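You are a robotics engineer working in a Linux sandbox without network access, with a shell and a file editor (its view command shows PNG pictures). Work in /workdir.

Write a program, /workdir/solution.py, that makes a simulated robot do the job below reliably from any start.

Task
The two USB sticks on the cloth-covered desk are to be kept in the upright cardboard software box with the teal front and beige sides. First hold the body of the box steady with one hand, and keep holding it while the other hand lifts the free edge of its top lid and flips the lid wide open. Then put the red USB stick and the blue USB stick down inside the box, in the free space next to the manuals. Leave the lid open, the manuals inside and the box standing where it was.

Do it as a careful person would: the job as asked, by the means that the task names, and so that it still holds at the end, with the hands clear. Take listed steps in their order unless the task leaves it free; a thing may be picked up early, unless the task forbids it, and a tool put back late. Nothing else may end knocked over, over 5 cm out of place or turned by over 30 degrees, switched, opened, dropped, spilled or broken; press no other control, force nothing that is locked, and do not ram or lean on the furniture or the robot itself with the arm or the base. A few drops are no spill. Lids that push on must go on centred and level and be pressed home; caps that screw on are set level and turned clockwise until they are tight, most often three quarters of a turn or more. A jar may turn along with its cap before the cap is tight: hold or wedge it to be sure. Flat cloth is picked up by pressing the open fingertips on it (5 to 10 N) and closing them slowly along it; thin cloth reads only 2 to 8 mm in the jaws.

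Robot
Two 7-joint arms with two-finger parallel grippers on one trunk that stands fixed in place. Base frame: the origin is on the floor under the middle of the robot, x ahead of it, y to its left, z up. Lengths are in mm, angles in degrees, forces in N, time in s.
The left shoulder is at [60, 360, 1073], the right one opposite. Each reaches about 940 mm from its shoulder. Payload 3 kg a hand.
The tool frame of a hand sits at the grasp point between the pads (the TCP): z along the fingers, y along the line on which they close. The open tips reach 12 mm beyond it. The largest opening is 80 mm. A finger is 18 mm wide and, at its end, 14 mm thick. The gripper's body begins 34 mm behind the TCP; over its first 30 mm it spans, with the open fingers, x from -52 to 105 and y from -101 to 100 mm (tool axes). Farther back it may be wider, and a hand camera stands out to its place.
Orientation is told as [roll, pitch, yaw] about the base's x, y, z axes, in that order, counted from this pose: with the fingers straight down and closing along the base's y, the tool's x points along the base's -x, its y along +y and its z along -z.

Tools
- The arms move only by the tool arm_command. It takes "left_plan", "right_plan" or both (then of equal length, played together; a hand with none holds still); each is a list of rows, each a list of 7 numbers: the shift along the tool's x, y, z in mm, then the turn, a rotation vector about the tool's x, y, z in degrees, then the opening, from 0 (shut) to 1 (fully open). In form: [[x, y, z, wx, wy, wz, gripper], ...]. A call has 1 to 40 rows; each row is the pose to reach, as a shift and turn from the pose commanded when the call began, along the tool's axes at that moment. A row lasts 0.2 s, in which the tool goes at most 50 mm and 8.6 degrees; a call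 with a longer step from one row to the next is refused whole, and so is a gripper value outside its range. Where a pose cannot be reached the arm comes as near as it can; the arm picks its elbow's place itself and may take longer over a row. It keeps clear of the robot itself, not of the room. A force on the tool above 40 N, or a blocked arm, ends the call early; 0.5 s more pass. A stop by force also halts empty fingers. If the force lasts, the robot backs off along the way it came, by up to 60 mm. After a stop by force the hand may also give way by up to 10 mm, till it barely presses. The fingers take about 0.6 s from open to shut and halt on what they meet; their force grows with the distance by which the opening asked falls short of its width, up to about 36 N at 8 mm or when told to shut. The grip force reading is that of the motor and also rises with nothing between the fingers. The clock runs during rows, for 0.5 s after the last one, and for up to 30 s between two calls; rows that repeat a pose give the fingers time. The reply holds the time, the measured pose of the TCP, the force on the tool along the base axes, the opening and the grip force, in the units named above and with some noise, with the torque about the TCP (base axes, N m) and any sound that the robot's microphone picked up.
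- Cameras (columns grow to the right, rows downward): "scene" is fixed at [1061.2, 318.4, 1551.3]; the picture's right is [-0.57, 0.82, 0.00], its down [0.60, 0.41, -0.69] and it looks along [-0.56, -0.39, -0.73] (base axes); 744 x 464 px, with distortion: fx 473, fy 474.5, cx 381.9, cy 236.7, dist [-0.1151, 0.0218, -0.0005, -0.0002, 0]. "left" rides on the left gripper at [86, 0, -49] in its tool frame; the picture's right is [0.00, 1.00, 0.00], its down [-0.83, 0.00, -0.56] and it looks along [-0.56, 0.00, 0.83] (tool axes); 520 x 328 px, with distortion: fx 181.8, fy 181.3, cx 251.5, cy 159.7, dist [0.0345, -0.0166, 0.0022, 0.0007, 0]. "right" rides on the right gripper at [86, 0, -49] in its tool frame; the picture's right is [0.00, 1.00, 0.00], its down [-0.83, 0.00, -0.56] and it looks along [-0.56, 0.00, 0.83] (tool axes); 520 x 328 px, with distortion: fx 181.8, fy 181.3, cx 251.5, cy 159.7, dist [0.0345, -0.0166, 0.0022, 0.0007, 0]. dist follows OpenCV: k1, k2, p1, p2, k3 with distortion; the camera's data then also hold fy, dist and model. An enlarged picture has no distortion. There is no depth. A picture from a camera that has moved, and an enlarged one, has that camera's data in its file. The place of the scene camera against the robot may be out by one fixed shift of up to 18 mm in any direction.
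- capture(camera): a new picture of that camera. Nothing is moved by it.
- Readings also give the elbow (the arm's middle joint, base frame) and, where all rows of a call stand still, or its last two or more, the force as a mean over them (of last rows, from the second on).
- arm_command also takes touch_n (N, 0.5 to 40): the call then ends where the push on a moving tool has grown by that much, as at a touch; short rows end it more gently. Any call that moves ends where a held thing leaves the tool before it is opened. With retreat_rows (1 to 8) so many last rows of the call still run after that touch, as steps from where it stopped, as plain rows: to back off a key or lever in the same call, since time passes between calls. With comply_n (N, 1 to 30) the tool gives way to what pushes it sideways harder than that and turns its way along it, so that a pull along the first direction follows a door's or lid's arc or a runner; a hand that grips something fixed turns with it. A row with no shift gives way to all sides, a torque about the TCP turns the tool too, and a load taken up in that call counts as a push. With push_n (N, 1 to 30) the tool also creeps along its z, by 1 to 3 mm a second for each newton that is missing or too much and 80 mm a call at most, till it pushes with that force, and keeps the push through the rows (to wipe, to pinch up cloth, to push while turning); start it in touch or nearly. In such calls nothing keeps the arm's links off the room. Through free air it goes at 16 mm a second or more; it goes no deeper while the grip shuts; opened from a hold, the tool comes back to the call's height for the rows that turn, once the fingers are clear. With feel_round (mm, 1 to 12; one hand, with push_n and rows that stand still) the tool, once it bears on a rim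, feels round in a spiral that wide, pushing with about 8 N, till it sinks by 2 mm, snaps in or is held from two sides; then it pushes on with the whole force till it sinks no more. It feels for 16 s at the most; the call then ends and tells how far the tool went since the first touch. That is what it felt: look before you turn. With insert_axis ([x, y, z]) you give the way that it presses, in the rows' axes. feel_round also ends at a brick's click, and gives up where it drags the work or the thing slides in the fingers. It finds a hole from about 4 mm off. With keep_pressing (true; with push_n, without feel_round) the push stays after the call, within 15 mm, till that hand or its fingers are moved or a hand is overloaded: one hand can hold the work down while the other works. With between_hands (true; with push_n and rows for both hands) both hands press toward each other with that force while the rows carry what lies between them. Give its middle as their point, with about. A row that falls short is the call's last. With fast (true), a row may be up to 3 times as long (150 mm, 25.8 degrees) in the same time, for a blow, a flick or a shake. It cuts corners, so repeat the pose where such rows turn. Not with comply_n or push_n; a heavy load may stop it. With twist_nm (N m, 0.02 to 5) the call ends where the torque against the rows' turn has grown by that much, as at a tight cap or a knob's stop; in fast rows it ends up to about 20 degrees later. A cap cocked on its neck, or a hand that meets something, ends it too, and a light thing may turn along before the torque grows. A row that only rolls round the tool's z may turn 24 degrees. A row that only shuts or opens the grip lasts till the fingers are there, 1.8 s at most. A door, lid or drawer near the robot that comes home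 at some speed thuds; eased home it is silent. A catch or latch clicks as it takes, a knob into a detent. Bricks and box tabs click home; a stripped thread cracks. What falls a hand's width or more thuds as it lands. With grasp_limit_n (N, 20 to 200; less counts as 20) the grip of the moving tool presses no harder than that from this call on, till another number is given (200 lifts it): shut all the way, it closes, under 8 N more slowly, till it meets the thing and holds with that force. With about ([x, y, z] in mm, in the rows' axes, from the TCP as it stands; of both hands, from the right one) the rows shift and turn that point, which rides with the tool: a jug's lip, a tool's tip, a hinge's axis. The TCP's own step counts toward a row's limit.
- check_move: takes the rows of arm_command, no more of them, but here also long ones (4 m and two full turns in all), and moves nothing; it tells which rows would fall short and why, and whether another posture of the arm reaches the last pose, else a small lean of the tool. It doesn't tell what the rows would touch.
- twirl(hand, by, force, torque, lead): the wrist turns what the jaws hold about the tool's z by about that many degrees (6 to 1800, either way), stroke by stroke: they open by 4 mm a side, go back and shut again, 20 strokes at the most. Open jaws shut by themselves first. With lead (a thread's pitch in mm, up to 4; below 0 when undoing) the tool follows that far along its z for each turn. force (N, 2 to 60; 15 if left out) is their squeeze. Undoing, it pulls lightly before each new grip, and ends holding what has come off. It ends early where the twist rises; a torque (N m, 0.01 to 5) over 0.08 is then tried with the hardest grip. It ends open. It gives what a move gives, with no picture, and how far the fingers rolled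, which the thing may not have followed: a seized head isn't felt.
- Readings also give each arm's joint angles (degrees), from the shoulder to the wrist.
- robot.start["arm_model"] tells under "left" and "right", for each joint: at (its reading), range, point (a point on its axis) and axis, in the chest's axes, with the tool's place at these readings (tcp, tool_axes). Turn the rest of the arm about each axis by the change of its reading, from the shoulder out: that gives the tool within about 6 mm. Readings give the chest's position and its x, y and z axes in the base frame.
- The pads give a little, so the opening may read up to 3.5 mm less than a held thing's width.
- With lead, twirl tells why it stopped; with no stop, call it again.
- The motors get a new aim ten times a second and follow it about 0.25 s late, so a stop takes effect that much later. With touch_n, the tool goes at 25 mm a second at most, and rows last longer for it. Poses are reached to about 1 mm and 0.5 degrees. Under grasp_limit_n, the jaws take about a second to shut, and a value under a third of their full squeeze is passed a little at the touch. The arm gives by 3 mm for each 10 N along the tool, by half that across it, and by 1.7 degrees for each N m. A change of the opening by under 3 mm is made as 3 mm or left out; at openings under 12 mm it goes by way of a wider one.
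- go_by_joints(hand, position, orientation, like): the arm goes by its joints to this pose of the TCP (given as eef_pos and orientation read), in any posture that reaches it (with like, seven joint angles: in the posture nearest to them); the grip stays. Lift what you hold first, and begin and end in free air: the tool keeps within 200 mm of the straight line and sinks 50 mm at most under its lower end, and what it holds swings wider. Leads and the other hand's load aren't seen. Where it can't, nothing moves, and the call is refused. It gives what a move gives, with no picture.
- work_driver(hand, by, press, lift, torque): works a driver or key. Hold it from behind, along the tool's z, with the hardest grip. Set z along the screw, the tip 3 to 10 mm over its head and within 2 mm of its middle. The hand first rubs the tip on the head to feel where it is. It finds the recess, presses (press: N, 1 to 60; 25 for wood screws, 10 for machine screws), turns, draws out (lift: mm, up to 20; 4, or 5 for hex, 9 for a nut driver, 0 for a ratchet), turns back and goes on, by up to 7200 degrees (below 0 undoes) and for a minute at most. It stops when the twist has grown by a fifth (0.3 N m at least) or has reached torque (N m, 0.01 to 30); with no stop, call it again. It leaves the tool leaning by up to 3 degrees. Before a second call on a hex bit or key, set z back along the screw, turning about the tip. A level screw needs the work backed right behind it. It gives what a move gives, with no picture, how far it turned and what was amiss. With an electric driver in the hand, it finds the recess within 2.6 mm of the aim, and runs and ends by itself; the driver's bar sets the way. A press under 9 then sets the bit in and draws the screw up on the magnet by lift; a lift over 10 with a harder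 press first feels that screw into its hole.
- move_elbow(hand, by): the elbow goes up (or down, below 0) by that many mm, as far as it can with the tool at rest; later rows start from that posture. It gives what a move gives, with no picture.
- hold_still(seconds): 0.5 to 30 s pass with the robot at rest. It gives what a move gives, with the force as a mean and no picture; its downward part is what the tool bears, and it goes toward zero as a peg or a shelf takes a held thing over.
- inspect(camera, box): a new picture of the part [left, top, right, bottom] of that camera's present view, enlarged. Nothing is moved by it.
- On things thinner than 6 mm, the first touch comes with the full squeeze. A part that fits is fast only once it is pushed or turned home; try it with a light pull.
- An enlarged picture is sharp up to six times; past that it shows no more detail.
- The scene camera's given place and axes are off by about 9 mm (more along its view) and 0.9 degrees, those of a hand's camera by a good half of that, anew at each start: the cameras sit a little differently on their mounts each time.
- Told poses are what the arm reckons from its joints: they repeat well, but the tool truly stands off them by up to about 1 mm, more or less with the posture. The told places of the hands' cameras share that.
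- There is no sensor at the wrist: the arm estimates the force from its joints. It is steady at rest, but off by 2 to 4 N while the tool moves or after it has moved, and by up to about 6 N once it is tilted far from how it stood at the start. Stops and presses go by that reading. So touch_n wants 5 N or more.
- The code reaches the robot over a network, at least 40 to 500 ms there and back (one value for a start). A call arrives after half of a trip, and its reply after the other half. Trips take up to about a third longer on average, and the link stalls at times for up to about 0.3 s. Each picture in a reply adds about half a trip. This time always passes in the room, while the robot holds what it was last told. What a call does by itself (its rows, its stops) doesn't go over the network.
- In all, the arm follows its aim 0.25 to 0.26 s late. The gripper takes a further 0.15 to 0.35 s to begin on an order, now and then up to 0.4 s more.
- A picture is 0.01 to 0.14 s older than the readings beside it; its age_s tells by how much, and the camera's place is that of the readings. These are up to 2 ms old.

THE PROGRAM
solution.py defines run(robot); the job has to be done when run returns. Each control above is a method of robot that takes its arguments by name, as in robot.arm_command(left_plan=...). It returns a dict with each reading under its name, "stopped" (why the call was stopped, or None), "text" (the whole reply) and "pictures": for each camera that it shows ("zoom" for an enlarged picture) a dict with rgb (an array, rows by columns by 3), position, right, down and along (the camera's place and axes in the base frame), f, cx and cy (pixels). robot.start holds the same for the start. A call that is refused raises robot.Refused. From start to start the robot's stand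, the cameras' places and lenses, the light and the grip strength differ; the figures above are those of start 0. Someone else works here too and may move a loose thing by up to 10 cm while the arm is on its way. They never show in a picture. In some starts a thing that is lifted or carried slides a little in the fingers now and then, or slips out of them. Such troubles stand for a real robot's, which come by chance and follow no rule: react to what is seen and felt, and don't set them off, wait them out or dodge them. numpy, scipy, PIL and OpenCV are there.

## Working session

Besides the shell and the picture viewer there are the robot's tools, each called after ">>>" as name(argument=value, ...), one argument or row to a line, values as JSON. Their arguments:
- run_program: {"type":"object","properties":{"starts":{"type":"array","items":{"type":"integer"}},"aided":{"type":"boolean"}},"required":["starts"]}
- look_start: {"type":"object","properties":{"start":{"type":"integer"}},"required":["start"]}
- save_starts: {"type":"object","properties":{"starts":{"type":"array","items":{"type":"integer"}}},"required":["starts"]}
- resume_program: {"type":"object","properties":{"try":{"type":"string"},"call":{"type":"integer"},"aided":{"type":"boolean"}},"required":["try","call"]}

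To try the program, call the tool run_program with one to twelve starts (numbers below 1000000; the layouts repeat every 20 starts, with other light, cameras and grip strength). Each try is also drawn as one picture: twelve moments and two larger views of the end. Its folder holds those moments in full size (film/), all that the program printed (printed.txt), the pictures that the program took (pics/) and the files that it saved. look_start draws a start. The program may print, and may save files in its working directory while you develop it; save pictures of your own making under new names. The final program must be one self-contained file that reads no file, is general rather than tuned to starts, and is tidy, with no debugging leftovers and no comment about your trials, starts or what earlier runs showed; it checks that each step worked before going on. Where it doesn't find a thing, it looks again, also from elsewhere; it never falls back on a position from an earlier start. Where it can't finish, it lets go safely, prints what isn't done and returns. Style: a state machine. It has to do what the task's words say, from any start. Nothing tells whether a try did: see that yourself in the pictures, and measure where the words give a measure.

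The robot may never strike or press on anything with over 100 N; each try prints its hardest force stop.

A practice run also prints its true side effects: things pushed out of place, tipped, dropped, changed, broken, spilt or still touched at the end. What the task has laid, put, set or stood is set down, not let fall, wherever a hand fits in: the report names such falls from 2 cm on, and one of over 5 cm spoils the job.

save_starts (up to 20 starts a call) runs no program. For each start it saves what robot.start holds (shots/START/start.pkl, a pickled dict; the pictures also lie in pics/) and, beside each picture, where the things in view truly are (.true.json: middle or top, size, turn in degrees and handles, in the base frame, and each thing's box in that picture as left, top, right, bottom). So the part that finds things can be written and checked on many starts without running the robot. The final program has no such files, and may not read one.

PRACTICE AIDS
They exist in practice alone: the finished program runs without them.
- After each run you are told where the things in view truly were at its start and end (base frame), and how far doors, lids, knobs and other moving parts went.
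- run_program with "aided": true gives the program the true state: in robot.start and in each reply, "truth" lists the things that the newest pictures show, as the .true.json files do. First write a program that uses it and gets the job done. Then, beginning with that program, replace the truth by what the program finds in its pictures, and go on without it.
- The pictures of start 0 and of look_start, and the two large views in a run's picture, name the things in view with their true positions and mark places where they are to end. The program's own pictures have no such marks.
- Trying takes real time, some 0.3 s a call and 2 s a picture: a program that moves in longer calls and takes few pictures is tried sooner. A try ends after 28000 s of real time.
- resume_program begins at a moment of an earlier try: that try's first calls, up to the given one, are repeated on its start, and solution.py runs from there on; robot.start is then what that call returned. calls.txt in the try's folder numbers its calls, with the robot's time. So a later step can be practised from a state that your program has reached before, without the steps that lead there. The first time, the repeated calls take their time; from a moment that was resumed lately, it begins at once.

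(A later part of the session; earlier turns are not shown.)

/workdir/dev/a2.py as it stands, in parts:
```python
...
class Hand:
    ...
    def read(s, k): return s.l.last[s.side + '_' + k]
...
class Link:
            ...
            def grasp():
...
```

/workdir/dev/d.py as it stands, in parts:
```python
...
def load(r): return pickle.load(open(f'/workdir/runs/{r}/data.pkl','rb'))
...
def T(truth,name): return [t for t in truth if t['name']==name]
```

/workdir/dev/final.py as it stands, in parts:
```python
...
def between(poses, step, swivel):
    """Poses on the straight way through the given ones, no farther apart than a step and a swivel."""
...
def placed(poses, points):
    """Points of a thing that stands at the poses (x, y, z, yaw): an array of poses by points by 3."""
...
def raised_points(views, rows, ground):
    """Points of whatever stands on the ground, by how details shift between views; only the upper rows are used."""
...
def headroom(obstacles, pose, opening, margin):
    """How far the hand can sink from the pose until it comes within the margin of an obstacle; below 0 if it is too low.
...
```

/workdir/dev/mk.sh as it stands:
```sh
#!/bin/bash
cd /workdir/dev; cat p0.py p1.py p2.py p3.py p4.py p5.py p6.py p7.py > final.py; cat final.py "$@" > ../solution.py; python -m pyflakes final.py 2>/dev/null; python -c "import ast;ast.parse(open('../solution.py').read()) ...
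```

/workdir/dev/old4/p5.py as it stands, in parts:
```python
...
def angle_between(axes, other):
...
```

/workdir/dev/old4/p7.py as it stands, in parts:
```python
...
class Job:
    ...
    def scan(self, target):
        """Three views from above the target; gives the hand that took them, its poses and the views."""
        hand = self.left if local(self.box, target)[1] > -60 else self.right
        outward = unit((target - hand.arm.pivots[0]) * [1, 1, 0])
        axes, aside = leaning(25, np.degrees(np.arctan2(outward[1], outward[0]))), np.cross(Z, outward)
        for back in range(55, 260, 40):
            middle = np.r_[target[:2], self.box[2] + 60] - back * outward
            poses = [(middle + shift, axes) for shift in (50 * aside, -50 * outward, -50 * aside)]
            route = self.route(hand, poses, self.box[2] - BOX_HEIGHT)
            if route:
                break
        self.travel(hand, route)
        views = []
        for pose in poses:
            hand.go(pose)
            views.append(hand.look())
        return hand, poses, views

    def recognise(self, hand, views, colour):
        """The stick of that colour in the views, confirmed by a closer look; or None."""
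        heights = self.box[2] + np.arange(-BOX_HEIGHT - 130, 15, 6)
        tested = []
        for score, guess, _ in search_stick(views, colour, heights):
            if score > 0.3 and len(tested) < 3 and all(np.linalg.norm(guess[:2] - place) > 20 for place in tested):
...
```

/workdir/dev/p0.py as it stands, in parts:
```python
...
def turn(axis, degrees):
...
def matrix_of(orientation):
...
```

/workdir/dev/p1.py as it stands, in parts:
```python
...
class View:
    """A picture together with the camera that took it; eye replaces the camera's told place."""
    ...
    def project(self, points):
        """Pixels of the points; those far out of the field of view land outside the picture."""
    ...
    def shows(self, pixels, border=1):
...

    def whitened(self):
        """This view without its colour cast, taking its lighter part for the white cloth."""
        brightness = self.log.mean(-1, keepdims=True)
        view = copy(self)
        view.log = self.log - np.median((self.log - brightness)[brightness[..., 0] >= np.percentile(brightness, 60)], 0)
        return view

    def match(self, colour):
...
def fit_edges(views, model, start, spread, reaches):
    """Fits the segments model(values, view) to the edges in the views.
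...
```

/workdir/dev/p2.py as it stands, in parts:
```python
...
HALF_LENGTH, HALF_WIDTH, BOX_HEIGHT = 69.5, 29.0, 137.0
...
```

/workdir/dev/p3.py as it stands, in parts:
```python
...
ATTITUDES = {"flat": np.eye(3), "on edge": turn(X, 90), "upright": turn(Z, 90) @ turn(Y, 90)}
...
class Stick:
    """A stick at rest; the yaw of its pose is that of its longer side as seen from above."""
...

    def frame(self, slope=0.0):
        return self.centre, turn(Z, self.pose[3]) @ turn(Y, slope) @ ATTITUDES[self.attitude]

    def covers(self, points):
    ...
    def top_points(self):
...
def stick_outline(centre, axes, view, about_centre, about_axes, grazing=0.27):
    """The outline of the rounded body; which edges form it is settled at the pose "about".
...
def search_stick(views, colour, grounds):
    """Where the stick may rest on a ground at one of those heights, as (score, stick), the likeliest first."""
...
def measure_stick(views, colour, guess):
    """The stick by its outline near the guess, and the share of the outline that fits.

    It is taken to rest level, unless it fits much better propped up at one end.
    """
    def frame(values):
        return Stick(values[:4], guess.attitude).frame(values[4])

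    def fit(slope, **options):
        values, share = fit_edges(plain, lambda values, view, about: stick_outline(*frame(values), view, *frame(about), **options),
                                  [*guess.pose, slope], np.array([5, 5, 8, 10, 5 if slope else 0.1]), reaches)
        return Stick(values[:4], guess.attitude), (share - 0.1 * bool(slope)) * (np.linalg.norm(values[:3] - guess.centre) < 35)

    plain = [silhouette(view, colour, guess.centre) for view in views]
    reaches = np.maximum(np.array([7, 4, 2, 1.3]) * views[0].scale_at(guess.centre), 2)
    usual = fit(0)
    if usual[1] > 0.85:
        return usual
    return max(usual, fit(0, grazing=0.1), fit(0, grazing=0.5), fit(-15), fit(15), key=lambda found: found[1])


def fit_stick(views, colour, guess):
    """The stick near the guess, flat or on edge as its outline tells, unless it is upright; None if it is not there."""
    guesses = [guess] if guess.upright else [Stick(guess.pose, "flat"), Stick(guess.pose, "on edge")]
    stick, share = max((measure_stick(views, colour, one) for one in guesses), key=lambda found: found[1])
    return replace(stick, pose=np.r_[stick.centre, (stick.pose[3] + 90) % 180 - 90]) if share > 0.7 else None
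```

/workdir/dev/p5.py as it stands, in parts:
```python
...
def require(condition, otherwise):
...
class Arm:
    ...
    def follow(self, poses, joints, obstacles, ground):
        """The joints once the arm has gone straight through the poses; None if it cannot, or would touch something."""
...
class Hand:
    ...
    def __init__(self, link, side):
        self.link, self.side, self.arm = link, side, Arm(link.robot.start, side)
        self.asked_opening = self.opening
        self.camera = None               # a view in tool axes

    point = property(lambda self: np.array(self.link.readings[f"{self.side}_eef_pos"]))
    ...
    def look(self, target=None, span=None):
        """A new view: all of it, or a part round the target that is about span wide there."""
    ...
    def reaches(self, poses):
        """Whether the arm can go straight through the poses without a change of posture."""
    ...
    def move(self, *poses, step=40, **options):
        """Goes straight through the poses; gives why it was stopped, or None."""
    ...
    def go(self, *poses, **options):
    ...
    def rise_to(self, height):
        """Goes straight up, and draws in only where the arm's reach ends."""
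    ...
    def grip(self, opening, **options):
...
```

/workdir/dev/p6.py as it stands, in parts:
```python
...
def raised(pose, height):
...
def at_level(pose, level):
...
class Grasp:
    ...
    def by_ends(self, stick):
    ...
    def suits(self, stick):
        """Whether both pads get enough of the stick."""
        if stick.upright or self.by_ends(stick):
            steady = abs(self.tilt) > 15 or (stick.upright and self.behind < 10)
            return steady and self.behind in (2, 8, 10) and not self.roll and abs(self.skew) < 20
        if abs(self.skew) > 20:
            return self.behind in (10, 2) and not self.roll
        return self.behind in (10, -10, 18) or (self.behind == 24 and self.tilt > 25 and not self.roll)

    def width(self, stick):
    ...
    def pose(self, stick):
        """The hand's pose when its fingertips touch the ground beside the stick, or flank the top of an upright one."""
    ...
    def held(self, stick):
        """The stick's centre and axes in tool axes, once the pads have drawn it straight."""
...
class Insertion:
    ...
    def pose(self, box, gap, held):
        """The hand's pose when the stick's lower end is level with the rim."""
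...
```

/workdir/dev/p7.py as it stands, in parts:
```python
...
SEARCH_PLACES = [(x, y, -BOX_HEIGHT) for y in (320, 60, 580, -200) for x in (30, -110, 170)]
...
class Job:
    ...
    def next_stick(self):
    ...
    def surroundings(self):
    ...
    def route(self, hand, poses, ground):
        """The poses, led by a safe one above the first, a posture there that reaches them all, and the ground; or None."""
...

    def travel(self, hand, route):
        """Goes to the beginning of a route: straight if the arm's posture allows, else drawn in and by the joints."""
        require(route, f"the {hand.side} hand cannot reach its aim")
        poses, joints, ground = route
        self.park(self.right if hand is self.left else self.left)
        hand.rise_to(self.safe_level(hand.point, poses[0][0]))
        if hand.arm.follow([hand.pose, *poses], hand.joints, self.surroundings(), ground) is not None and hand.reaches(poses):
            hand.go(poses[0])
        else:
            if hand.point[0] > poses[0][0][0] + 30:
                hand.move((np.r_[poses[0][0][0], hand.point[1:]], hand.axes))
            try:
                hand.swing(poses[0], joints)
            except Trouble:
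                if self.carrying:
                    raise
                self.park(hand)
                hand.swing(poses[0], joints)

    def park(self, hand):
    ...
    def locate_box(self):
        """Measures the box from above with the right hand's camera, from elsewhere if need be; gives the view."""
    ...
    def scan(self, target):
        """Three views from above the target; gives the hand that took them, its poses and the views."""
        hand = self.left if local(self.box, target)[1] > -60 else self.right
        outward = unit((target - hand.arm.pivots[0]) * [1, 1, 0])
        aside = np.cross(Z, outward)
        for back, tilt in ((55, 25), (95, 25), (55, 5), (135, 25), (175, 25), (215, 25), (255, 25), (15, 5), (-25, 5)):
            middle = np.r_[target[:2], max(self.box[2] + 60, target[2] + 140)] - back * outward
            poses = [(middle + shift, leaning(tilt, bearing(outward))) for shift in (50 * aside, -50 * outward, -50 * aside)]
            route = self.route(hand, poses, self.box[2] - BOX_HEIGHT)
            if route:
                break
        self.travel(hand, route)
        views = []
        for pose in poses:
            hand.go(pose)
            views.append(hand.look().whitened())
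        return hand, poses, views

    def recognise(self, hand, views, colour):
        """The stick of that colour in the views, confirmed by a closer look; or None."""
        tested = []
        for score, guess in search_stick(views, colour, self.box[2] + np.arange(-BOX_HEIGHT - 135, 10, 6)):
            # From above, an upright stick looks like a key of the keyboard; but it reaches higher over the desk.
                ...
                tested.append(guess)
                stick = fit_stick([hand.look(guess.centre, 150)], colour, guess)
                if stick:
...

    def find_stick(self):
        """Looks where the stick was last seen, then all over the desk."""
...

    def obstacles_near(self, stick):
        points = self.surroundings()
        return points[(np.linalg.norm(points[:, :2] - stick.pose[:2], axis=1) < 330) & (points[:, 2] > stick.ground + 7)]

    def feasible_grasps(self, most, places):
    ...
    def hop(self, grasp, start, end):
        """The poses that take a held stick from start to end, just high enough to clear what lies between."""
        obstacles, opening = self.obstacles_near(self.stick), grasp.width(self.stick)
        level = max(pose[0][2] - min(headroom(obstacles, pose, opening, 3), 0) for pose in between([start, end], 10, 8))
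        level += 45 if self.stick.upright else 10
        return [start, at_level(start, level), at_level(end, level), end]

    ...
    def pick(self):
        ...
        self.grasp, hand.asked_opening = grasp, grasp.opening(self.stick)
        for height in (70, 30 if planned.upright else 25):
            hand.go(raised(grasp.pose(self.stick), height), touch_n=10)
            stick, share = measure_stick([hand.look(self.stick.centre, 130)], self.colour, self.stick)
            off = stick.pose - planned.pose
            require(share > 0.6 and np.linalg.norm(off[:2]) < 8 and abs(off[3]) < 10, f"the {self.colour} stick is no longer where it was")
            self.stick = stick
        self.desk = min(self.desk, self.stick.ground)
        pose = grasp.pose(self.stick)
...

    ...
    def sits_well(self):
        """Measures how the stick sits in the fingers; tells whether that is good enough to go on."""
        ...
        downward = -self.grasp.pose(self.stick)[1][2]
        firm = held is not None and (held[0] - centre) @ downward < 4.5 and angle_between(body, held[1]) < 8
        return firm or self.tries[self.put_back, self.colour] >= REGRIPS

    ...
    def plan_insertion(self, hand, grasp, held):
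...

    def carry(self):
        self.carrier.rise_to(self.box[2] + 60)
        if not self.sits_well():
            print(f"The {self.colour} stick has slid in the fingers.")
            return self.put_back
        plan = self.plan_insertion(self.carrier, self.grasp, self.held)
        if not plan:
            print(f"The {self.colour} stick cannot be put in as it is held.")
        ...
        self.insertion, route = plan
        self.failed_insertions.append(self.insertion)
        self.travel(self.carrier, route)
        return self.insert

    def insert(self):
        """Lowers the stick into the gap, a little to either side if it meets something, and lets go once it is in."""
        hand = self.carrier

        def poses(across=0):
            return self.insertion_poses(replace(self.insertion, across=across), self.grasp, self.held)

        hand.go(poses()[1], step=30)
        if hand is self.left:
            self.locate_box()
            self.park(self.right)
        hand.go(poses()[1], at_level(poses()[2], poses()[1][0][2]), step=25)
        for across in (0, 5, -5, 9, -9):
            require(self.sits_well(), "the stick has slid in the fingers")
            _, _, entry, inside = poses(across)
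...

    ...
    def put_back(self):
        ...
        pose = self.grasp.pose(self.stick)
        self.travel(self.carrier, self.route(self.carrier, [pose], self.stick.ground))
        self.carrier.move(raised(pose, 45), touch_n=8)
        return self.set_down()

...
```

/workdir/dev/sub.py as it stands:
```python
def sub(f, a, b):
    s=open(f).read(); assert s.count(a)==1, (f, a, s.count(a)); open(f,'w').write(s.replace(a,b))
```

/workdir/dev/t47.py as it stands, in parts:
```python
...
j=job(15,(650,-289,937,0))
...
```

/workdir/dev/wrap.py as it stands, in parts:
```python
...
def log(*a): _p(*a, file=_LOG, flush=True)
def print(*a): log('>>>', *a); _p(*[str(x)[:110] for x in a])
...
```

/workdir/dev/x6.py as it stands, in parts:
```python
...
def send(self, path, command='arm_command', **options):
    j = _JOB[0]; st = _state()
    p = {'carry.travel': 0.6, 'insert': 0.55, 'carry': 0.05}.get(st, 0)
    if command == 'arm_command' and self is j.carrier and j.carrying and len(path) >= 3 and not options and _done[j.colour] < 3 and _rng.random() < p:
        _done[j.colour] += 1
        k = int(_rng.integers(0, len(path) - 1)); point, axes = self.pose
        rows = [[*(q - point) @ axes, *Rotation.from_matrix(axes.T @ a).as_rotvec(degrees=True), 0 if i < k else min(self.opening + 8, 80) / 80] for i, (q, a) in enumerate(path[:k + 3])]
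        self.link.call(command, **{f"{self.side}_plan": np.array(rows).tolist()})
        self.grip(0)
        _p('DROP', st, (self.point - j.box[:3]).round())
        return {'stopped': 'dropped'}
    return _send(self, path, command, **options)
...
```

View /workdir/dev/m.png

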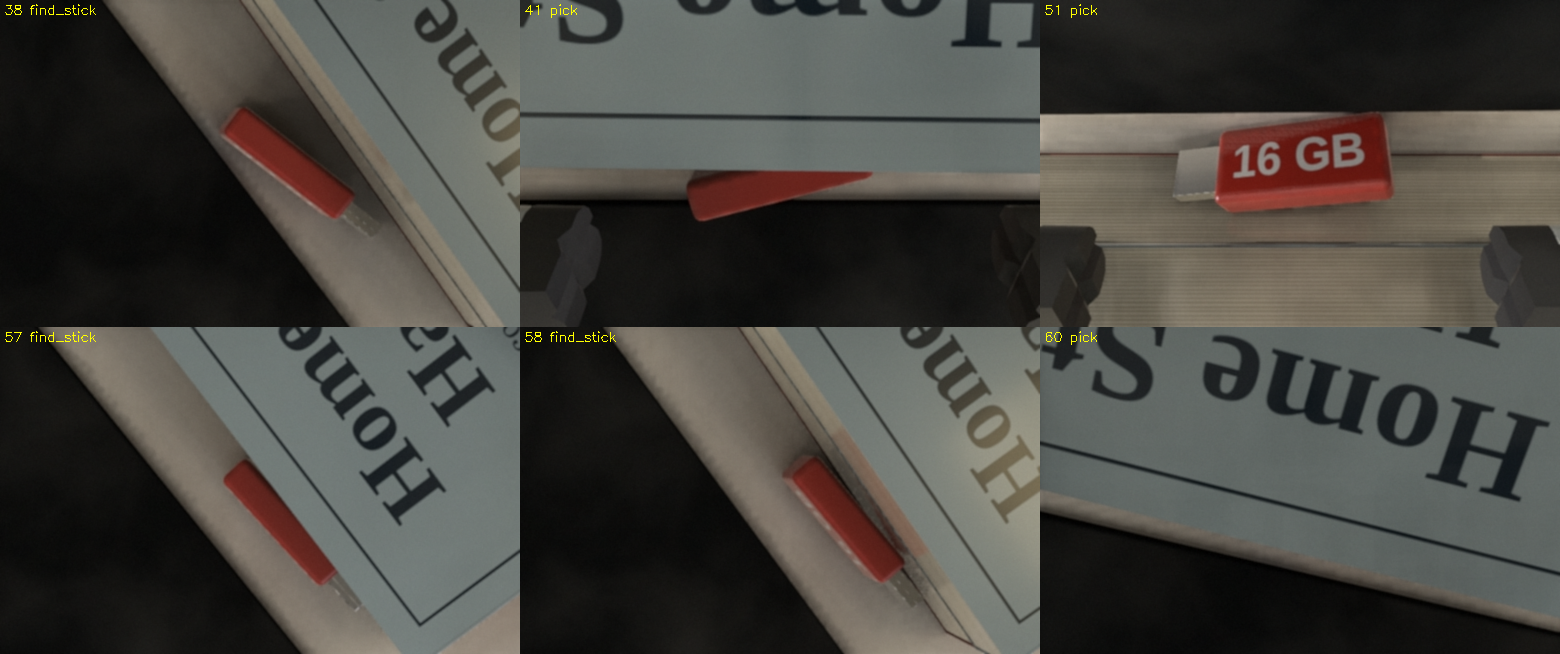

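```bash
cd /workdir/dev; cp -r p3.py p6.py p7.py p1.py old6/ 2>/dev/null; mkdir -p old7; cp p?.py old7/; python - <<'E'
from sub import sub
sub('p1.py','''    def whitened(self):
        """This view without its colour cast, taking its lighter part for the white cloth."""
        brightness = self.log.mean(-1, keepdims=True)
        view = copy(self)
        view.log = self.log - np.median((self.log - brightness)[brightness[..., 0] >= np.percentile(brightness, 60)], 0)
        return view
''','''    def cast(self):
        """The colour cast, taking the lighter part of the view for the white cloth."""
        brightness = self.log.mean(-1, keepdims=True)
        return np.median((self.log - brightness)[brightness[..., 0] >= np.percentile(brightness, 60)], 0)

    def without(self, cast):
        view = copy(self)
        view.log = self.log - cast
        return view
''')
sub('p3.py','''    def frame(self, slope=0.0):
        return self.centre, turn(Z, self.pose[3]) @ turn(Y, slope) @ ATTITUDES[self.attitude]''','''    def frame(self, lean=(0, 0)):
        return self.centre, turn(Z, self.pose[3]) @ turn([*lean, 0], 1) @ ATTITUDES[self.attitude]''')
sub('p3.py','''    It is taken to rest level, unless it fits much better propped up at one end.
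    """
    def frame(values):
        return Stick(values[:4], guess.attitude).frame(values[4])

    def fit(slope, **options):
        values, share = fit_edges(plain, lambda values, view, about: stick_outline(*frame(values), view, *frame(about), **options),
                                  [*guess.pose, slope], np.array([5, 5, 8, 10, 5 if slope else 0.1]), reaches)
        return Stick(values[:4], guess.attitude), (share - 0.1 * bool(slope)) * (np.linalg.norm(values[:3] - guess.centre) < 35)
''','''    It is taken to rest level, unless it fits much better leaning on something.
    """
    def frame(values):
        return Stick(values[:4], guess.attitude).frame(values[4:])

    def fit(lean=(0, 0), **options):
        values, share = fit_edges(plain, lambda values, view, about: stick_outline(*frame(values), view, *frame(about), **options),
                                  [*guess.pose, *lean], np.r_[5, 5, 8, 10, np.where(lean, 5, 0.1)], reaches)
        return Stick(values[:4], guess.attitude), (share - 0.1 * any(lean)) * (np.linalg.norm(values[:3] - guess.centre) < 35)
''')
sub('p3.py','''    usual = fit(0)
    if usual[1] > 0.85:
        return usual
    return max(usual, fit(0, grazing=0.1), fit(0, grazing=0.5), fit(-15), fit(15), key=lambda found: found[1])
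''','''    usual = fit()
    if usual[1] > 0.85:
        return usual
    leans = [(0, -15), (0, 15)] + [(-15, 0), (15, 0)] * guess.upright
    return max(usual, fit(grazing=0.1), fit(grazing=0.5), *map(fit, leans), key=lambda found: found[1])
''')
E
cat p0.py p1.py p2.py p3.py p4.py p5.py p6.py > fin6.py
cat > t50.py <<'E'
from d import *
import time
exec(open('fin6.py').read())
def view(D,i):
    d=D['data'][i]; r=d['read']; s=d['side']
    return View(d['cam'], np.array(r[s+'_eef_pos'])+matrix_of(r[s+'_orientation'])@D['mount'][s])
for run in sys.argv[1:]:
    D=load(run); data=D['data']; last=None
    for i,d in enumerate(data):
        if d['tag']=='find_stick.scan': last=i
        if d['tag']=='find_stick' and data[i-1]['tag']=='find_stick':
            cast=view(D,last).cast(); close=[view(D,k).without(cast) for k in (i-1,i)]; t=time.time()
            tr=[np.round(t['centre']).astype(int).tolist()+[t['tilt']] for k in (i,i-1,last) for t in T(data[k]['truth'] or [],'usb stick') if close[1].shows(close[1].project(np.array(t['centre'])))][:1]
            G=search_stick(close,d['colour'],d['box'][2]+np.arange(-BOX_HEIGHT-135,10,6)); out=[]
            for s,g in G[:4]:
                st,sh=measure_stick(close,d['colour'],g); out.append(f'{g.attitude[:2]} {s:.1f}>{sh:.2f} {st.pose[:3].round().astype(int)}')
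            print(run[-3:],i,d['colour'][0],tr,*out,sep=' | ')
E
python t50.py 024_start105 024_start103 024_start110 023_start101 023_start104
```

```text
105 | 22 | r | [[815, 0, 755, 90]] | fl 1.7>1.00 [811  -2 756] | fl 1.6>1.00 [811  -2 756] | on 1.1>0.58 [811  -5 758] | on 1.1>0.51 [811  -2 776]
105 | 38 | r | [[636, -89, 759, 90]] | on 1.8>1.00 [643 -89 762] | on 1.8>1.00 [643 -89 762] | fl 1.1>0.51 [642 -85 768] | fl 1.1>0.53 [644 -93 768]
105 | 48 | r | [[636, -89, 759, 90]] | on 1.8>1.00 [643 -89 760] | on 1.8>1.00 [643 -89 760] | fl 1.0>0.54 [644 -93 765] | fl 0.8>0.54 [644 -93 765]
105 | 58 | r | [[610, -97, 759, 90]] | on 1.8>0.78 [618 -98 762] | on 1.8>0.78 [618 -98 762] | up 1.5>0.81 [629 -97 751] | fl 0.8>0.59 [ 618 -103  767]
105 | 123 | r | [[610, -97, 759, 90]] | on 1.7>0.78 [617 -98 761] | on 1.7>0.78 [617 -98 761] | up 1.5>0.69 [629 -98 750] | fl 0.8>0.38 [618 -93 774]
105 | 164 | r | [[610, -97, 759, 90]] | on 1.7>0.56 [618 -98 766] | on 1.7>0.69 [618 -98 767] | up 1.5>0.62 [629 -97 756] | fl 0.8>0.38 [618 -93 781]
105 | 264 | b | [[575, 180, 755, 90]] | fl 1.7>0.93 [570 179 756] | fl 1.6>0.93 [570 179 756] | on 1.3>0.52 [571 179 776] | on 1.2>0.52 [571 179 776]
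105 | 278 | b | [[633, 120, 758, 90]] | fl 1.7>0.79 [637 113 759] | fl 1.7>0.77 [637 113 759] | up 0.9>0.58 [657 141 918] | up 0.9>0.83 [629  88 897]
105 | 292 | b | [[655, -149, 805, 90]] | fl 1.7>0.85 [ 651 -146  804] | fl 1.7>0.86 [ 651 -146  804] | on 0.9>0.53 [ 651 -146  819] | up 0.9>0.65 [ 634 -170  937]
105 | 301 | b | [[577, 175, 755, 90]] | fl 1.7>1.00 [574 175 755] | fl 1.7>1.00 [574 175 755] | on 1.4>0.53 [573 176 773] | on 1.3>0.53 [573 176 773]
103 | 22 | r | [[865, 0, 755, 90]] | fl 1.7>1.00 [858  -1 757] | fl 1.6>1.00 [858  -1 757] | on 1.1>0.50 [858   0 777] | on 1.1>0.56 [858  -5 753]
103 | 33 | r | [[721, -99, 777, 0]] | up 1.8>0.94 [ 720 -100  783] | up 1.8>0.94 [ 720 -100  783] | on 0.4>0.00 [732 -98 781] | on 0.4>0.00 [ 731 -100  794]
103 | 42 | r | [[721, -99, 777, 0]] | up 1.8>0.80 [ 720 -100  779] | up 1.8>0.80 [ 720 -100  779] | on 0.4>0.00 [732 -98 771] | on 0.4>0.00 [ 730 -100  790]
103 | 52 | r | [[721, -99, 777, 0]] | up 1.8>0.76 [ 720 -100  780] | up 1.8>0.76 [ 720 -100  780] | on 0.4>0.00 [ 731 -100  791] | on 0.4>0.00 [ 708 -100  791]
103 | 155 | b | [[625, 180, 755, 90]] | fl 1.7>1.00 [618 178 755] | fl 1.7>1.00 [618 178 755] | on 1.3>0.50 [618 179 775] | on 1.2>0.56 [618 174 751]
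110 | 22 | r | [[815, -50, 755, 90]] | fl 1.7>1.00 [808 -50 761] | fl 1.7>1.00 [808 -50 761] | on 1.3>0.74 [808 -49 762] | on 1.1>0.56 [808 -54 757]
110 | 32 | r | [[817, -48, 755, 90]] | fl 1.7>1.00 [811 -47 756] | fl 1.7>1.00 [811 -47 756] | on 1.2>0.56 [812 -52 751] | on 1.1>0.46 [812 -52 751]
110 | 42 | r | [[816, -48, 755, 90]] | fl 1.7>1.00 [810 -48 761] | fl 1.7>1.00 [810 -48 761] | on 1.1>0.59 [810 -52 757] | on 1.1>0.59 [810 -52 757]
110 | 56 | b | [[575, 130, 755, 90]] | fl 1.8>0.92 [568 131 758] | fl 1.6>0.92 [568 131 758] | on 1.3>0.49 [568 131 779] | on 1.2>0.52 [568 135 753]
110 | 66 | b | [[622, -147, 777, 5]] | up 1.8>0.94 [ 623 -147  784] | up 1.8>0.94 [ 623 -147  784] | on 0.4>0.33 [ 638 -128  688] | fl 0.4>0.00 [ 647 -105  533]
110 | 79 | b | [[585, -144, 759, 90]] | on 1.8>0.90 [ 578 -144  762] | on 1.8>0.90 [ 578 -144  762] | fl 1.0>0.48 [ 581 -148  768] | fl 1.0>0.43 [ 577 -139  769]
110 | 87 | b | [[585, -144, 759, 90]] | on 1.8>0.89 [ 579 -144  763] | on 1.8>0.92 [ 579 -144  763] | fl 1.1>0.48 [ 579 -149  769] | fl 1.0>0.45 [ 578 -140  769]
110 | 96 | b | [[569, 131, 759, 90]] | on 1.8>0.94 [561 132 760] | on 1.8>0.94 [561 132 760] | fl 1.1>0.42 [562 132 737] | fl 1.1>0.48 [561 128 765]
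110 | 105 | b | [[569, 131, 759, 90]] | on 1.8>0.97 [562 131 760] | on 1.8>0.97 [562 131 760] | fl 1.1>0.42 [563 131 738] | fl 1.1>0.48 [563 126 768]
101 | 22 | r | [[815, -50, 755, 90]] | fl 1.7>1.00 [808 -50 757] | fl 1.6>1.00 [808 -50 757] | on 1.1>0.55 [808 -47 757] | on 1.0>0.56 [808 -55 753]
101 | 33 | r | [[779, -49, 755, 90]] | fl 1.7>1.00 [773 -52 755] | fl 1.6>1.00 [773 -52 755] | on 1.0>0.53 [771 -48 748] | on 1.0>0.53 [771 -48 748]
101 | 44 | r | [[753, -47, 757, 94]] | fl 1.6>0.96 [759 -50 755] | fl 1.6>0.96 [759 -50 755] | on 1.0>1.00 [758 -51 756] | on 0.9>0.59 [757 -54 755]
101 | 64 | r | [[565, -140, 757, 93]] | fl 1.2>1.00 [ 560 -144  756] | fl 1.1>1.00 [ 560 -144  756] | fl 1.0>0.00 [ 547 -156  759] | fl 0.9>0.00 [ 560 -144  756]
101 | 74 | r | [[565, -140, 757, 93]] | fl 1.4>1.00 [ 560 -144  758] | fl 1.3>1.00 [ 560 -144  758] | fl 1.0>0.00 [ 569 -136  757] | fl 1.0>0.00 [ 569 -136  757]
101 | 84 | r | [[734, -79, 758, 90]] | fl 1.7>1.00 [727 -81 760] | fl 1.6>1.00 [727 -81 760] | on 1.0>0.56 [727 -76 754] | on 0.9>0.46 [726 -76 754]
101 | 94 | r | [[809, -52, 755, 90]] | fl 1.7>1.00 [802 -52 755] | fl 1.6>1.00 [802 -52 755] | on 1.2>0.50 [803 -52 776] | on 1.1>0.56 [802 -56 750]
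101 | 108 | b | [[575, 130, 755, 90]] | fl 1.7>1.00 [569 129 755] | fl 1.7>1.00 [569 129 755] | on 1.2>0.51 [569 129 776] | on 1.2>0.51 [569 129 776]
101 | 122 | b | [[527, 142, 755, 90]] | fl 1.7>1.00 [532 143 753] | fl 1.6>1.00 [532 143 753] | on 1.1>0.47 [534 143 776] | on 1.1>0.56 [533 139 754]
101 | 136 | b | [[545, -22, 762, 90]] | on 1.8>0.87 [541 -17 761] | on 1.8>0.87 [541 -17 761] | fl 1.5>0.48 [539 -19 756] | fl 1.4>0.48 [539 -19 756]
101 | 146 | b | [[542, -17, 762, 90]] | on 1.8>0.89 [538 -12 762] | on 1.8>0.89 [538 -12 762] | fl 1.4>0.44 [538 -12 742] | fl 1.1>0.32 [538 -12 760]
104 | 22 | r | [[815, -50, 755, 90]] | fl 1.7>1.00 [807 -51 755] | fl 1.7>1.00 [807 -51 755] | on 1.2>0.50 [807 -51 777] | on 1.1>0.50 [807 -51 777]
104 | 36 | r | [[869, -98, 755, 90]] | fl 1.7>1.00 [861 -98 760] | fl 1.7>1.00 [861 -98 760] | on 1.1>0.56 [ 861 -103  756] | on 1.0>0.56 [ 861 -103  756]
104 | 46 | r | [[811, -49, 755, 90]] | fl 1.7>1.00 [802 -52 754] | fl 1.6>1.00 [802 -52 754] | on 1.1>0.56 [803 -56 750] | on 1.0>0.56 [803 -56 750]
104 | 62 | r | [[671, -87, 758, 90]] | fl 1.7>0.82 [669 -81 758] | fl 1.7>0.82 [669 -81 758] | on 1.1>0.55 [674 -81 749] | up 0.9>0.88 [686 -65 899]
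104 | 116 | r | [[674, -127, 777, 0]] | up 1.8>0.91 [ 673 -128  784] | up 1.8>0.91 [ 673 -128  784] | on 0.4>0.15 [ 652 -141  654] | on 0.4>0.35 [ 687 -113  716]
104 | 127 | r | [[675, -129, 777, 0]] | up 1.8>0.80 [ 673 -130  784] | up 1.8>0.81 [ 673 -130  784] | on 0.4>0.00 [ 685 -128  778] | on 0.4>0.33 [ 654 -147  694]
104 | 141 | b | [[575, 130, 755, 90]] | fl 1.7>1.00 [567 128 756] | fl 1.7>1.00 [567 128 756] | on 1.2>0.51 [567 128 777] | on 1.2>0.51 [567 128 777]
104 | 155 | b | [[606, -127, 758, 90]] | fl 1.7>0.98 [ 601 -122  759] | fl 1.7>0.89 [ 601 -122  758] | on 1.0>0.51 [ 601 -122  779] | on 0.9>0.51 [ 601 -122  779]
```

```bash
cd /workdir/dev; python - <<'E'
from sub import sub
s=open('p3.py').read()
i=s.index('def fit_stick(')
s=s[:i]+'''def confirm_stick(view, colour, guess):
    """The stick near the guess, if a close view shows its outline there; else None."""
    guesses = [guess] if guess.upright else [Stick(guess.pose, "flat"), Stick(guess.pose, "on edge")]
    stick, share = max((measure_stick([view], colour, one) for one in guesses), key=lambda found: found[1])
    return stick if share > 0.7 else None


def settle_stick(views, colour, sighting, grounds):
    """How and where the stick rests, by close views of the place where it was sighted; None if it is not there."""
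    for score, guess in search_stick(views, colour, grounds):
        if score > 0.35 * len(views) and np.linalg.norm((guess.centre - sighting.centre)[:2]) < 40:
            stick, share = measure_stick(views, colour, guess)
            return replace(stick, pose=np.r_[stick.centre, (stick.pose[3] + 90) % 180 - 90]) if share > 0.5 else None
    return None


'''
open('p3.py','w').write(s)

sub('p6.py','''        if stick.upright or self.by_ends(stick):
            steady = abs(self.tilt) > 15 or (stick.upright and self.behind < 10)
            return steady and self.behind in (2, 8, 10) and not self.roll and abs(self.skew) < 20
''','''        if self.by_ends(stick):
            return abs(self.tilt) > 15 and 0 < self.behind <= 12 - 0.6 * abs(self.skew) and not self.roll
        if stick.upright:
            return 0 < self.behind <= (10 if abs(self.tilt) > 15 else 8) and abs(self.skew) < 20 and not self.roll
''')

sub('p7.py','''            views.append(hand.look().whitened())
        return hand, poses, views
''','''            views.append(hand.look())
        hand.cast = np.median([view.cast() for view in views], 0)
        return hand, poses, [view.without(hand.cast) for view in views]

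    def grounds(self):
        """The heights at which a stick may come to rest."""
        return self.box[2] + np.arange(-BOX_HEIGHT - 135, 10, 6)
''')
sub('p5.py','''        self.camera = None               # a view in tool axes
''','''        self.camera, self.cast = None, np.zeros(3)       # a view in tool axes, and its colour cast
''')
sub('p7.py','search_stick(views, colour, self.box[2] + np.arange(-BOX_HEIGHT - 135, 10, 6)):','search_stick(views, colour, self.grounds()):')
sub('p7.py','stick = fit_stick([hand.look(guess.centre, 150)], colour, guess)','stick = confirm_stick(hand.look(guess.centre, 150), colour, guess)')
s=open('p7.py').read()
i=s.index('    def find_stick(self):'); j=s.index('    def obstacles_near(')
s=s[:i]+'''    def look_closely(self, hand, poses, sighting):
        """Measures a sighted stick from the poses of a scan; from farther aside if it is upright, to see its sides."""
        middle, views = (poses[0][0] + poses[-1][0]) / 2, []
        for point, axes in poses[::-1]:
            hand.move((middle + (point - middle) * (2.2 if sighting.upright else 1), axes))
            views.append(hand.look(sighting.centre, 150).without(hand.cast))
        stick = settle_stick(views, self.colour, sighting, self.grounds())
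        require(stick, f"the {self.colour} stick did not stay where it was")
        return stick

    def find_stick(self):
        """Looks where the stick was last seen, then all over the desk; measures it and the things round it."""
        self.obstacles, earlier = np.empty((0, 3)), None
        places = [self.last_seen[self.colour]] if self.colour in self.last_seen else []
        places += list(placed(self.box, SEARCH_PLACES)[0])
        for _ in range(len(places) + 4):
            if not places:
                break
            hand, poses, views = self.scan(places[0])
            sticks = {colour: self.recognise(hand, views, colour) for colour in self.waiting}
            self.last_seen.update({colour: stick.centre for colour, stick in sticks.items() if stick})
            sighting, earlier = sticks.pop(self.colour) or earlier, None
            if not sighting:
                places.pop(0)
            elif np.linalg.norm((sighting.centre - places[0])[:2]) > 40:
                places.insert(0, sighting.centre)
                earlier = sighting       # from straight above, an upright stick may not show
            else:
                stick = self.look_closely(hand, poses, sighting)
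                if self.stick and np.linalg.norm((stick.centre - self.stick.centre)[:2]) > 15:
                    self.failed_grasps = []
                points = raised_points(views, int(hand.camera.project([11, 0, 13])[1]), stick.ground)
                others = [other.top_points() for other in sticks.values() if other]
                self.stick, self.obstacles = stick, np.vstack([points[~stick.covers(points)], *others])
                self.first_seen.setdefault(self.colour, (self.stick, self.obstacles))
                return self.choose
        print(f"The {self.colour} stick is not found.")
        return self.next_stick()

'''+s[j:]
open('p7.py','w').write(s)
sub('p7.py','''    def obstacles_near(self, stick):
        points = self.surroundings()
        return points[(np.linalg.norm(points[:, :2] - stick.pose[:2], axis=1) < 330) & (points[:, 2] > stick.ground + 7)]
''','''    def obstacles_near(self, stick, reach=330):
        points = self.surroundings()
        return points[(np.linalg.norm(points[:, :2] - stick.pose[:2], axis=1) < reach) & (points[:, 2] > stick.ground + 7)]
''')
sub('p7.py','''        """The poses that take a held stick from start to end, just high enough to clear what lies between."""
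        obstacles, opening = self.obstacles_near(self.stick), grasp.width(self.stick)
        level = max(pose[0][2] - min(headroom(obstacles, pose, opening, 3), 0) for pose in between([start, end], 10, 8))
        level += 45 if self.stick.upright else 10
''','''        """The poses that take a held stick from start to end, no higher than it takes to clear what lies between."""
        obstacles, opening = self.obstacles_near(self.stick, np.inf), grasp.width(self.stick)
        level = 40 + max(pose[0][2] - min(headroom(obstacles, pose, opening, 10), 0) for pose in between([start, end], 20, 8))
''')
sub('p7.py','''        for height in (70, 30 if planned.upright else 25):
            hand.go(raised(grasp.pose(self.stick), height), touch_n=10)
            stick, share = measure_stick([hand.look(self.stick.centre, 130)], self.colour, self.stick)
            off = stick.pose - planned.pose
            require(share > 0.6 and np.linalg.norm(off[:2]) < 8 and abs(off[3]) < 10, f"the {self.colour} stick is no longer where it was")
            self.stick = stick
''','''        may_be_hidden = np.any(self.obstacles_near(planned, 45)[:, 2] > planned.top + 5)
        for height in (70, 30 if planned.upright else 25):
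            hand.go(raised(grasp.pose(self.stick), height), touch_n=10)
            stick, share = measure_stick([hand.look(self.stick.centre, 130)], self.colour, self.stick)
            off = stick.pose - planned.pose
            if share > 0.6 and np.linalg.norm(off[:2]) < 8 and abs(off[3]) < 10:
                self.stick = stick
            else:
                require(may_be_hidden and share < 0.85, f"the {self.colour} stick is no longer where it was")
''')
sub('p7.py','''        firm = held is not None and (held[0] - centre) @ downward < 4.5 and angle_between(body, held[1]) < 8
''','''        firm = held is not None and (self.stick.upright or (held[0] - centre) @ downward < 4.5 and angle_between(body, held[1]) < 8)
''')
sub('p7.py','''    def carry(self):
        self.carrier.rise_to(self.box[2] + 60)
        if not self.sits_well():''','''    def carry(self):
        """Takes the stick to the front of the box, low over the desk where the arm allows, so that it cannot fall far."""
        hand = self.carrier
        hand.rise_to(self.stick.top + 60)
        if not self.sits_well():''')
sub('p7.py','''        plan = self.plan_insertion(self.carrier, self.grasp, self.held)
''','''        plan = self.plan_insertion(hand, self.grasp, self.held)
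''')
sub('p7.py','''        self.failed_insertions.append(self.insertion)
        self.travel(self.carrier, route)
        return self.insert
''','''        self.failed_insertions.append(self.insertion)
        poses, _, ground = route
        low = self.hop(self.grasp, at_level(hand.pose, ground + 15), at_level(poses[1], ground + 15))[1:3]
        if self.can_go_straight(hand, low + poses[1:], ground):
            hand.go(*low, step=30)
        else:
            self.travel(hand, route)
        return self.insert
''')
sub('p7.py','''    def travel(self, hand, route):''','''    def can_go_straight(self, hand, poses, ground):
        return hand.arm.follow([hand.pose, *poses], hand.joints, self.surroundings(), ground) is not None and hand.reaches(poses)

    def travel(self, hand, route):''')
sub('p7.py','''        if hand.arm.follow([hand.pose, *poses], hand.joints, self.surroundings(), ground) is not None and hand.reaches(poses):
            hand.go(poses[0])''','''        if self.can_go_straight(hand, poses, ground):
            hand.go(poses[0])''')
sub('p7.py','''        hand.go(poses()[1], step=30)
        if hand is self.left:
            self.locate_box()
            self.park(self.right)
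        hand.go(poses()[1], at_level(poses()[2], poses()[1][0][2]), step=25)
''','''        if hand is self.left:
            self.locate_box()
            self.park(self.right)
        far, near, entry, _ = poses()
        hand.go(far, near, at_level(entry, near[0][2]), step=30)
''')
sub('x6.py',"p = {'carry.travel': 0.6, 'insert': 0.55, 'carry': 0.05}.get(st, 0)","p = {'carry.travel': 0.5, 'insert': 0.4, 'carry': 0.3}.get(st, 0)")
sub('x6.py',"return {'stopped': 'dropped'}","self.asked_opening = 0; return {'stopped': 'dropped'}")
sub('x6.py',"        _done[j.colour] += 1\n","        _done[j.colour] += 1; n = dict(_done); _done[j.colour] = 9\n")
sub('x6.py',"        self.grip(0)\n","        self.grip(0); _done[j.colour] = n[j.colour]\n")
sub('x6.py',"_done[j.colour] < 3","_done[j.colour] < 2")
E
./mk.sh wrap.py x6.py; cat t47.py
```

```text
1509 final.py
from t16 import *
j=job(15,(650,-289,937,0))
home=Stick(np.array([809,-50,755,0.]),'flat'); j.first_seen['red']=(home,j.obstacles); all_obs=j.obstacles
for s in (home,Stick(np.array([708,-150,783,0.]),'upright'),Stick(np.array([708,-140,783,0.]),'upright'),Stick(np.array([678,-163,833,0.]),'upright'),Stick(np.array([625,-68,786,0.]),'upright'),Stick(np.array([675,-225,805,-64.]),'flat'),Stick(np.array([640,-243,805,0.]),'flat'),Stick(np.array([708,-144,755,0.]),'flat'),Stick(np.array([660,-209,809,0.]),'on edge'),Stick(np.array([660,-209,805,45.]),'flat'),Stick(np.array([679,-149,771,0.]),'upright'),Stick(np.array([660,-280,937,20.]),'flat'),Stick(np.array([660,-320,948,20.]),'flat'),Stick(np.array([834,-135,755,-6.]),'flat')):
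    j.stick=s; j.obstacles=all_obs[all_obs[:,2]>s.ground+12]; t=time.time()
    j.tries.clear(); j.choose(); p=j.plan
    if p: print(s.pose,s.attitude,*vars(p.grasp).values(),p.shift and p.shift.pose,[round(q[0][2]) for q in p.route[0]],'%.1f'%(time.time()-t))
    else: print(s.pose,s.attitude,'%.1f'%(time.time()-t))
```

```bash
cd /workdir/dev; python - <<'E'
from sub import sub
sub('p7.py','''    def carry(self):
        """Takes the stick to the front of the box, low over the desk where the arm allows, so that it cannot fall far."""
        hand = self.carrier
''','''    def bring(self, route):
        """Takes the held stick to where a route begins; low over the desk if the arm allows, so that it cannot fall far."""
        require(route, f"the {self.carrier.side} hand cannot reach its aim")
        poses, _, ground = route
        ends = [at_level(pose, self.box[2] - BOX_HEIGHT + 15) for pose in (self.carrier.pose, poses[0])]
        low = self.hop(self.grasp, *ends)[1:3]
        if self.can_go_straight(self.carrier, low + poses[1:], ground):
            self.carrier.go(*low, step=30)
        else:
            self.travel(self.carrier, route)

    def carry(self):
        hand = self.carrier
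''')
sub('p7.py','''        poses, _, ground = route
        low = self.hop(self.grasp, at_level(hand.pose, ground + 15), at_level(poses[1], ground + 15))[1:3]
        if self.can_go_straight(hand, low + poses[1:], ground):
            hand.go(*low, step=30)
        else:
            self.travel(hand, route)
        return self.insert
''','''        self.bring(route)
        return self.insert
''')
sub('p7.py','''        self.travel(self.carrier, self.route(self.carrier, [pose], self.stick.ground))
''','''        self.bring(self.route(self.carrier, [pose], self.stick.ground))
''')
sub('x6.py',"{'carry.travel': 0.5, 'insert': 0.4, 'carry': 0.3}","{'carry.bring': 0.5, 'carry.bring.travel': 0.5, 'insert': 0.45}")
E
./mk.sh wrap.py x6.py; python t47.py
```

```text
1514 final.py
[809. -50. 755.   0.] flat left 0 28 8 0 10 None [997, 765] 0.2
[ 708. -150.  783.    0.] upright right 3 28 0 0 10 None [1097, 802] 5.1
[ 708. -140.  783.    0.] upright left 3 35 0 0 10 None [1097, 802] 1.4
[ 678. -163.  833.    0.] upright left 3 35 0 0 2 None [1097, 852] 0.4
[625. -68. 786.   0.] upright left 0 40 0 0 2 None [997, 805] 1.0
[ 675. -225.  805.  -64.] flat left 2 -20 -8 0 18 [809. -50. 755.   0.] [1097, 814, 927, 927, 764] 2.4
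No grasp reaches the red stick.
[ 640. -243.  805.    0.] flat 8.1
[ 708. -144.  755.    0.] flat left 3 35 0 0 10 [778.7 -78.2 755.    0. ] [1097, 765, 853, 853, 765] 33.2
[ 660. -209.  809.    0.] on edge right 1 -20 0 0 2 None [1097, 814] 9.6
[ 660. -209.  805.   45.] flat right 0 -20 16 0 10 None [1097, 814] 8.4
[ 679. -149.  771.    0.] upright left 3 35 0 0 10 None [1097, 790] 5.2
[ 660. -280.  937.   20.] flat right 0 20 0 0 10 [809. -50. 755.   0.] [1097, 946, 986, 986, 764] 0.1
[ 660. -320.  948.   20.] flat right 0 20 8 0 10 [809. -50. 755.   0.] [1097, 957, 1002, 1002, 764] 0.1
[ 834. -135.  755.   -6.] flat right 0 20 0 0 10 [809. -50. 755.   0.] [1097, 764, 804, 804, 764] 0.1
```

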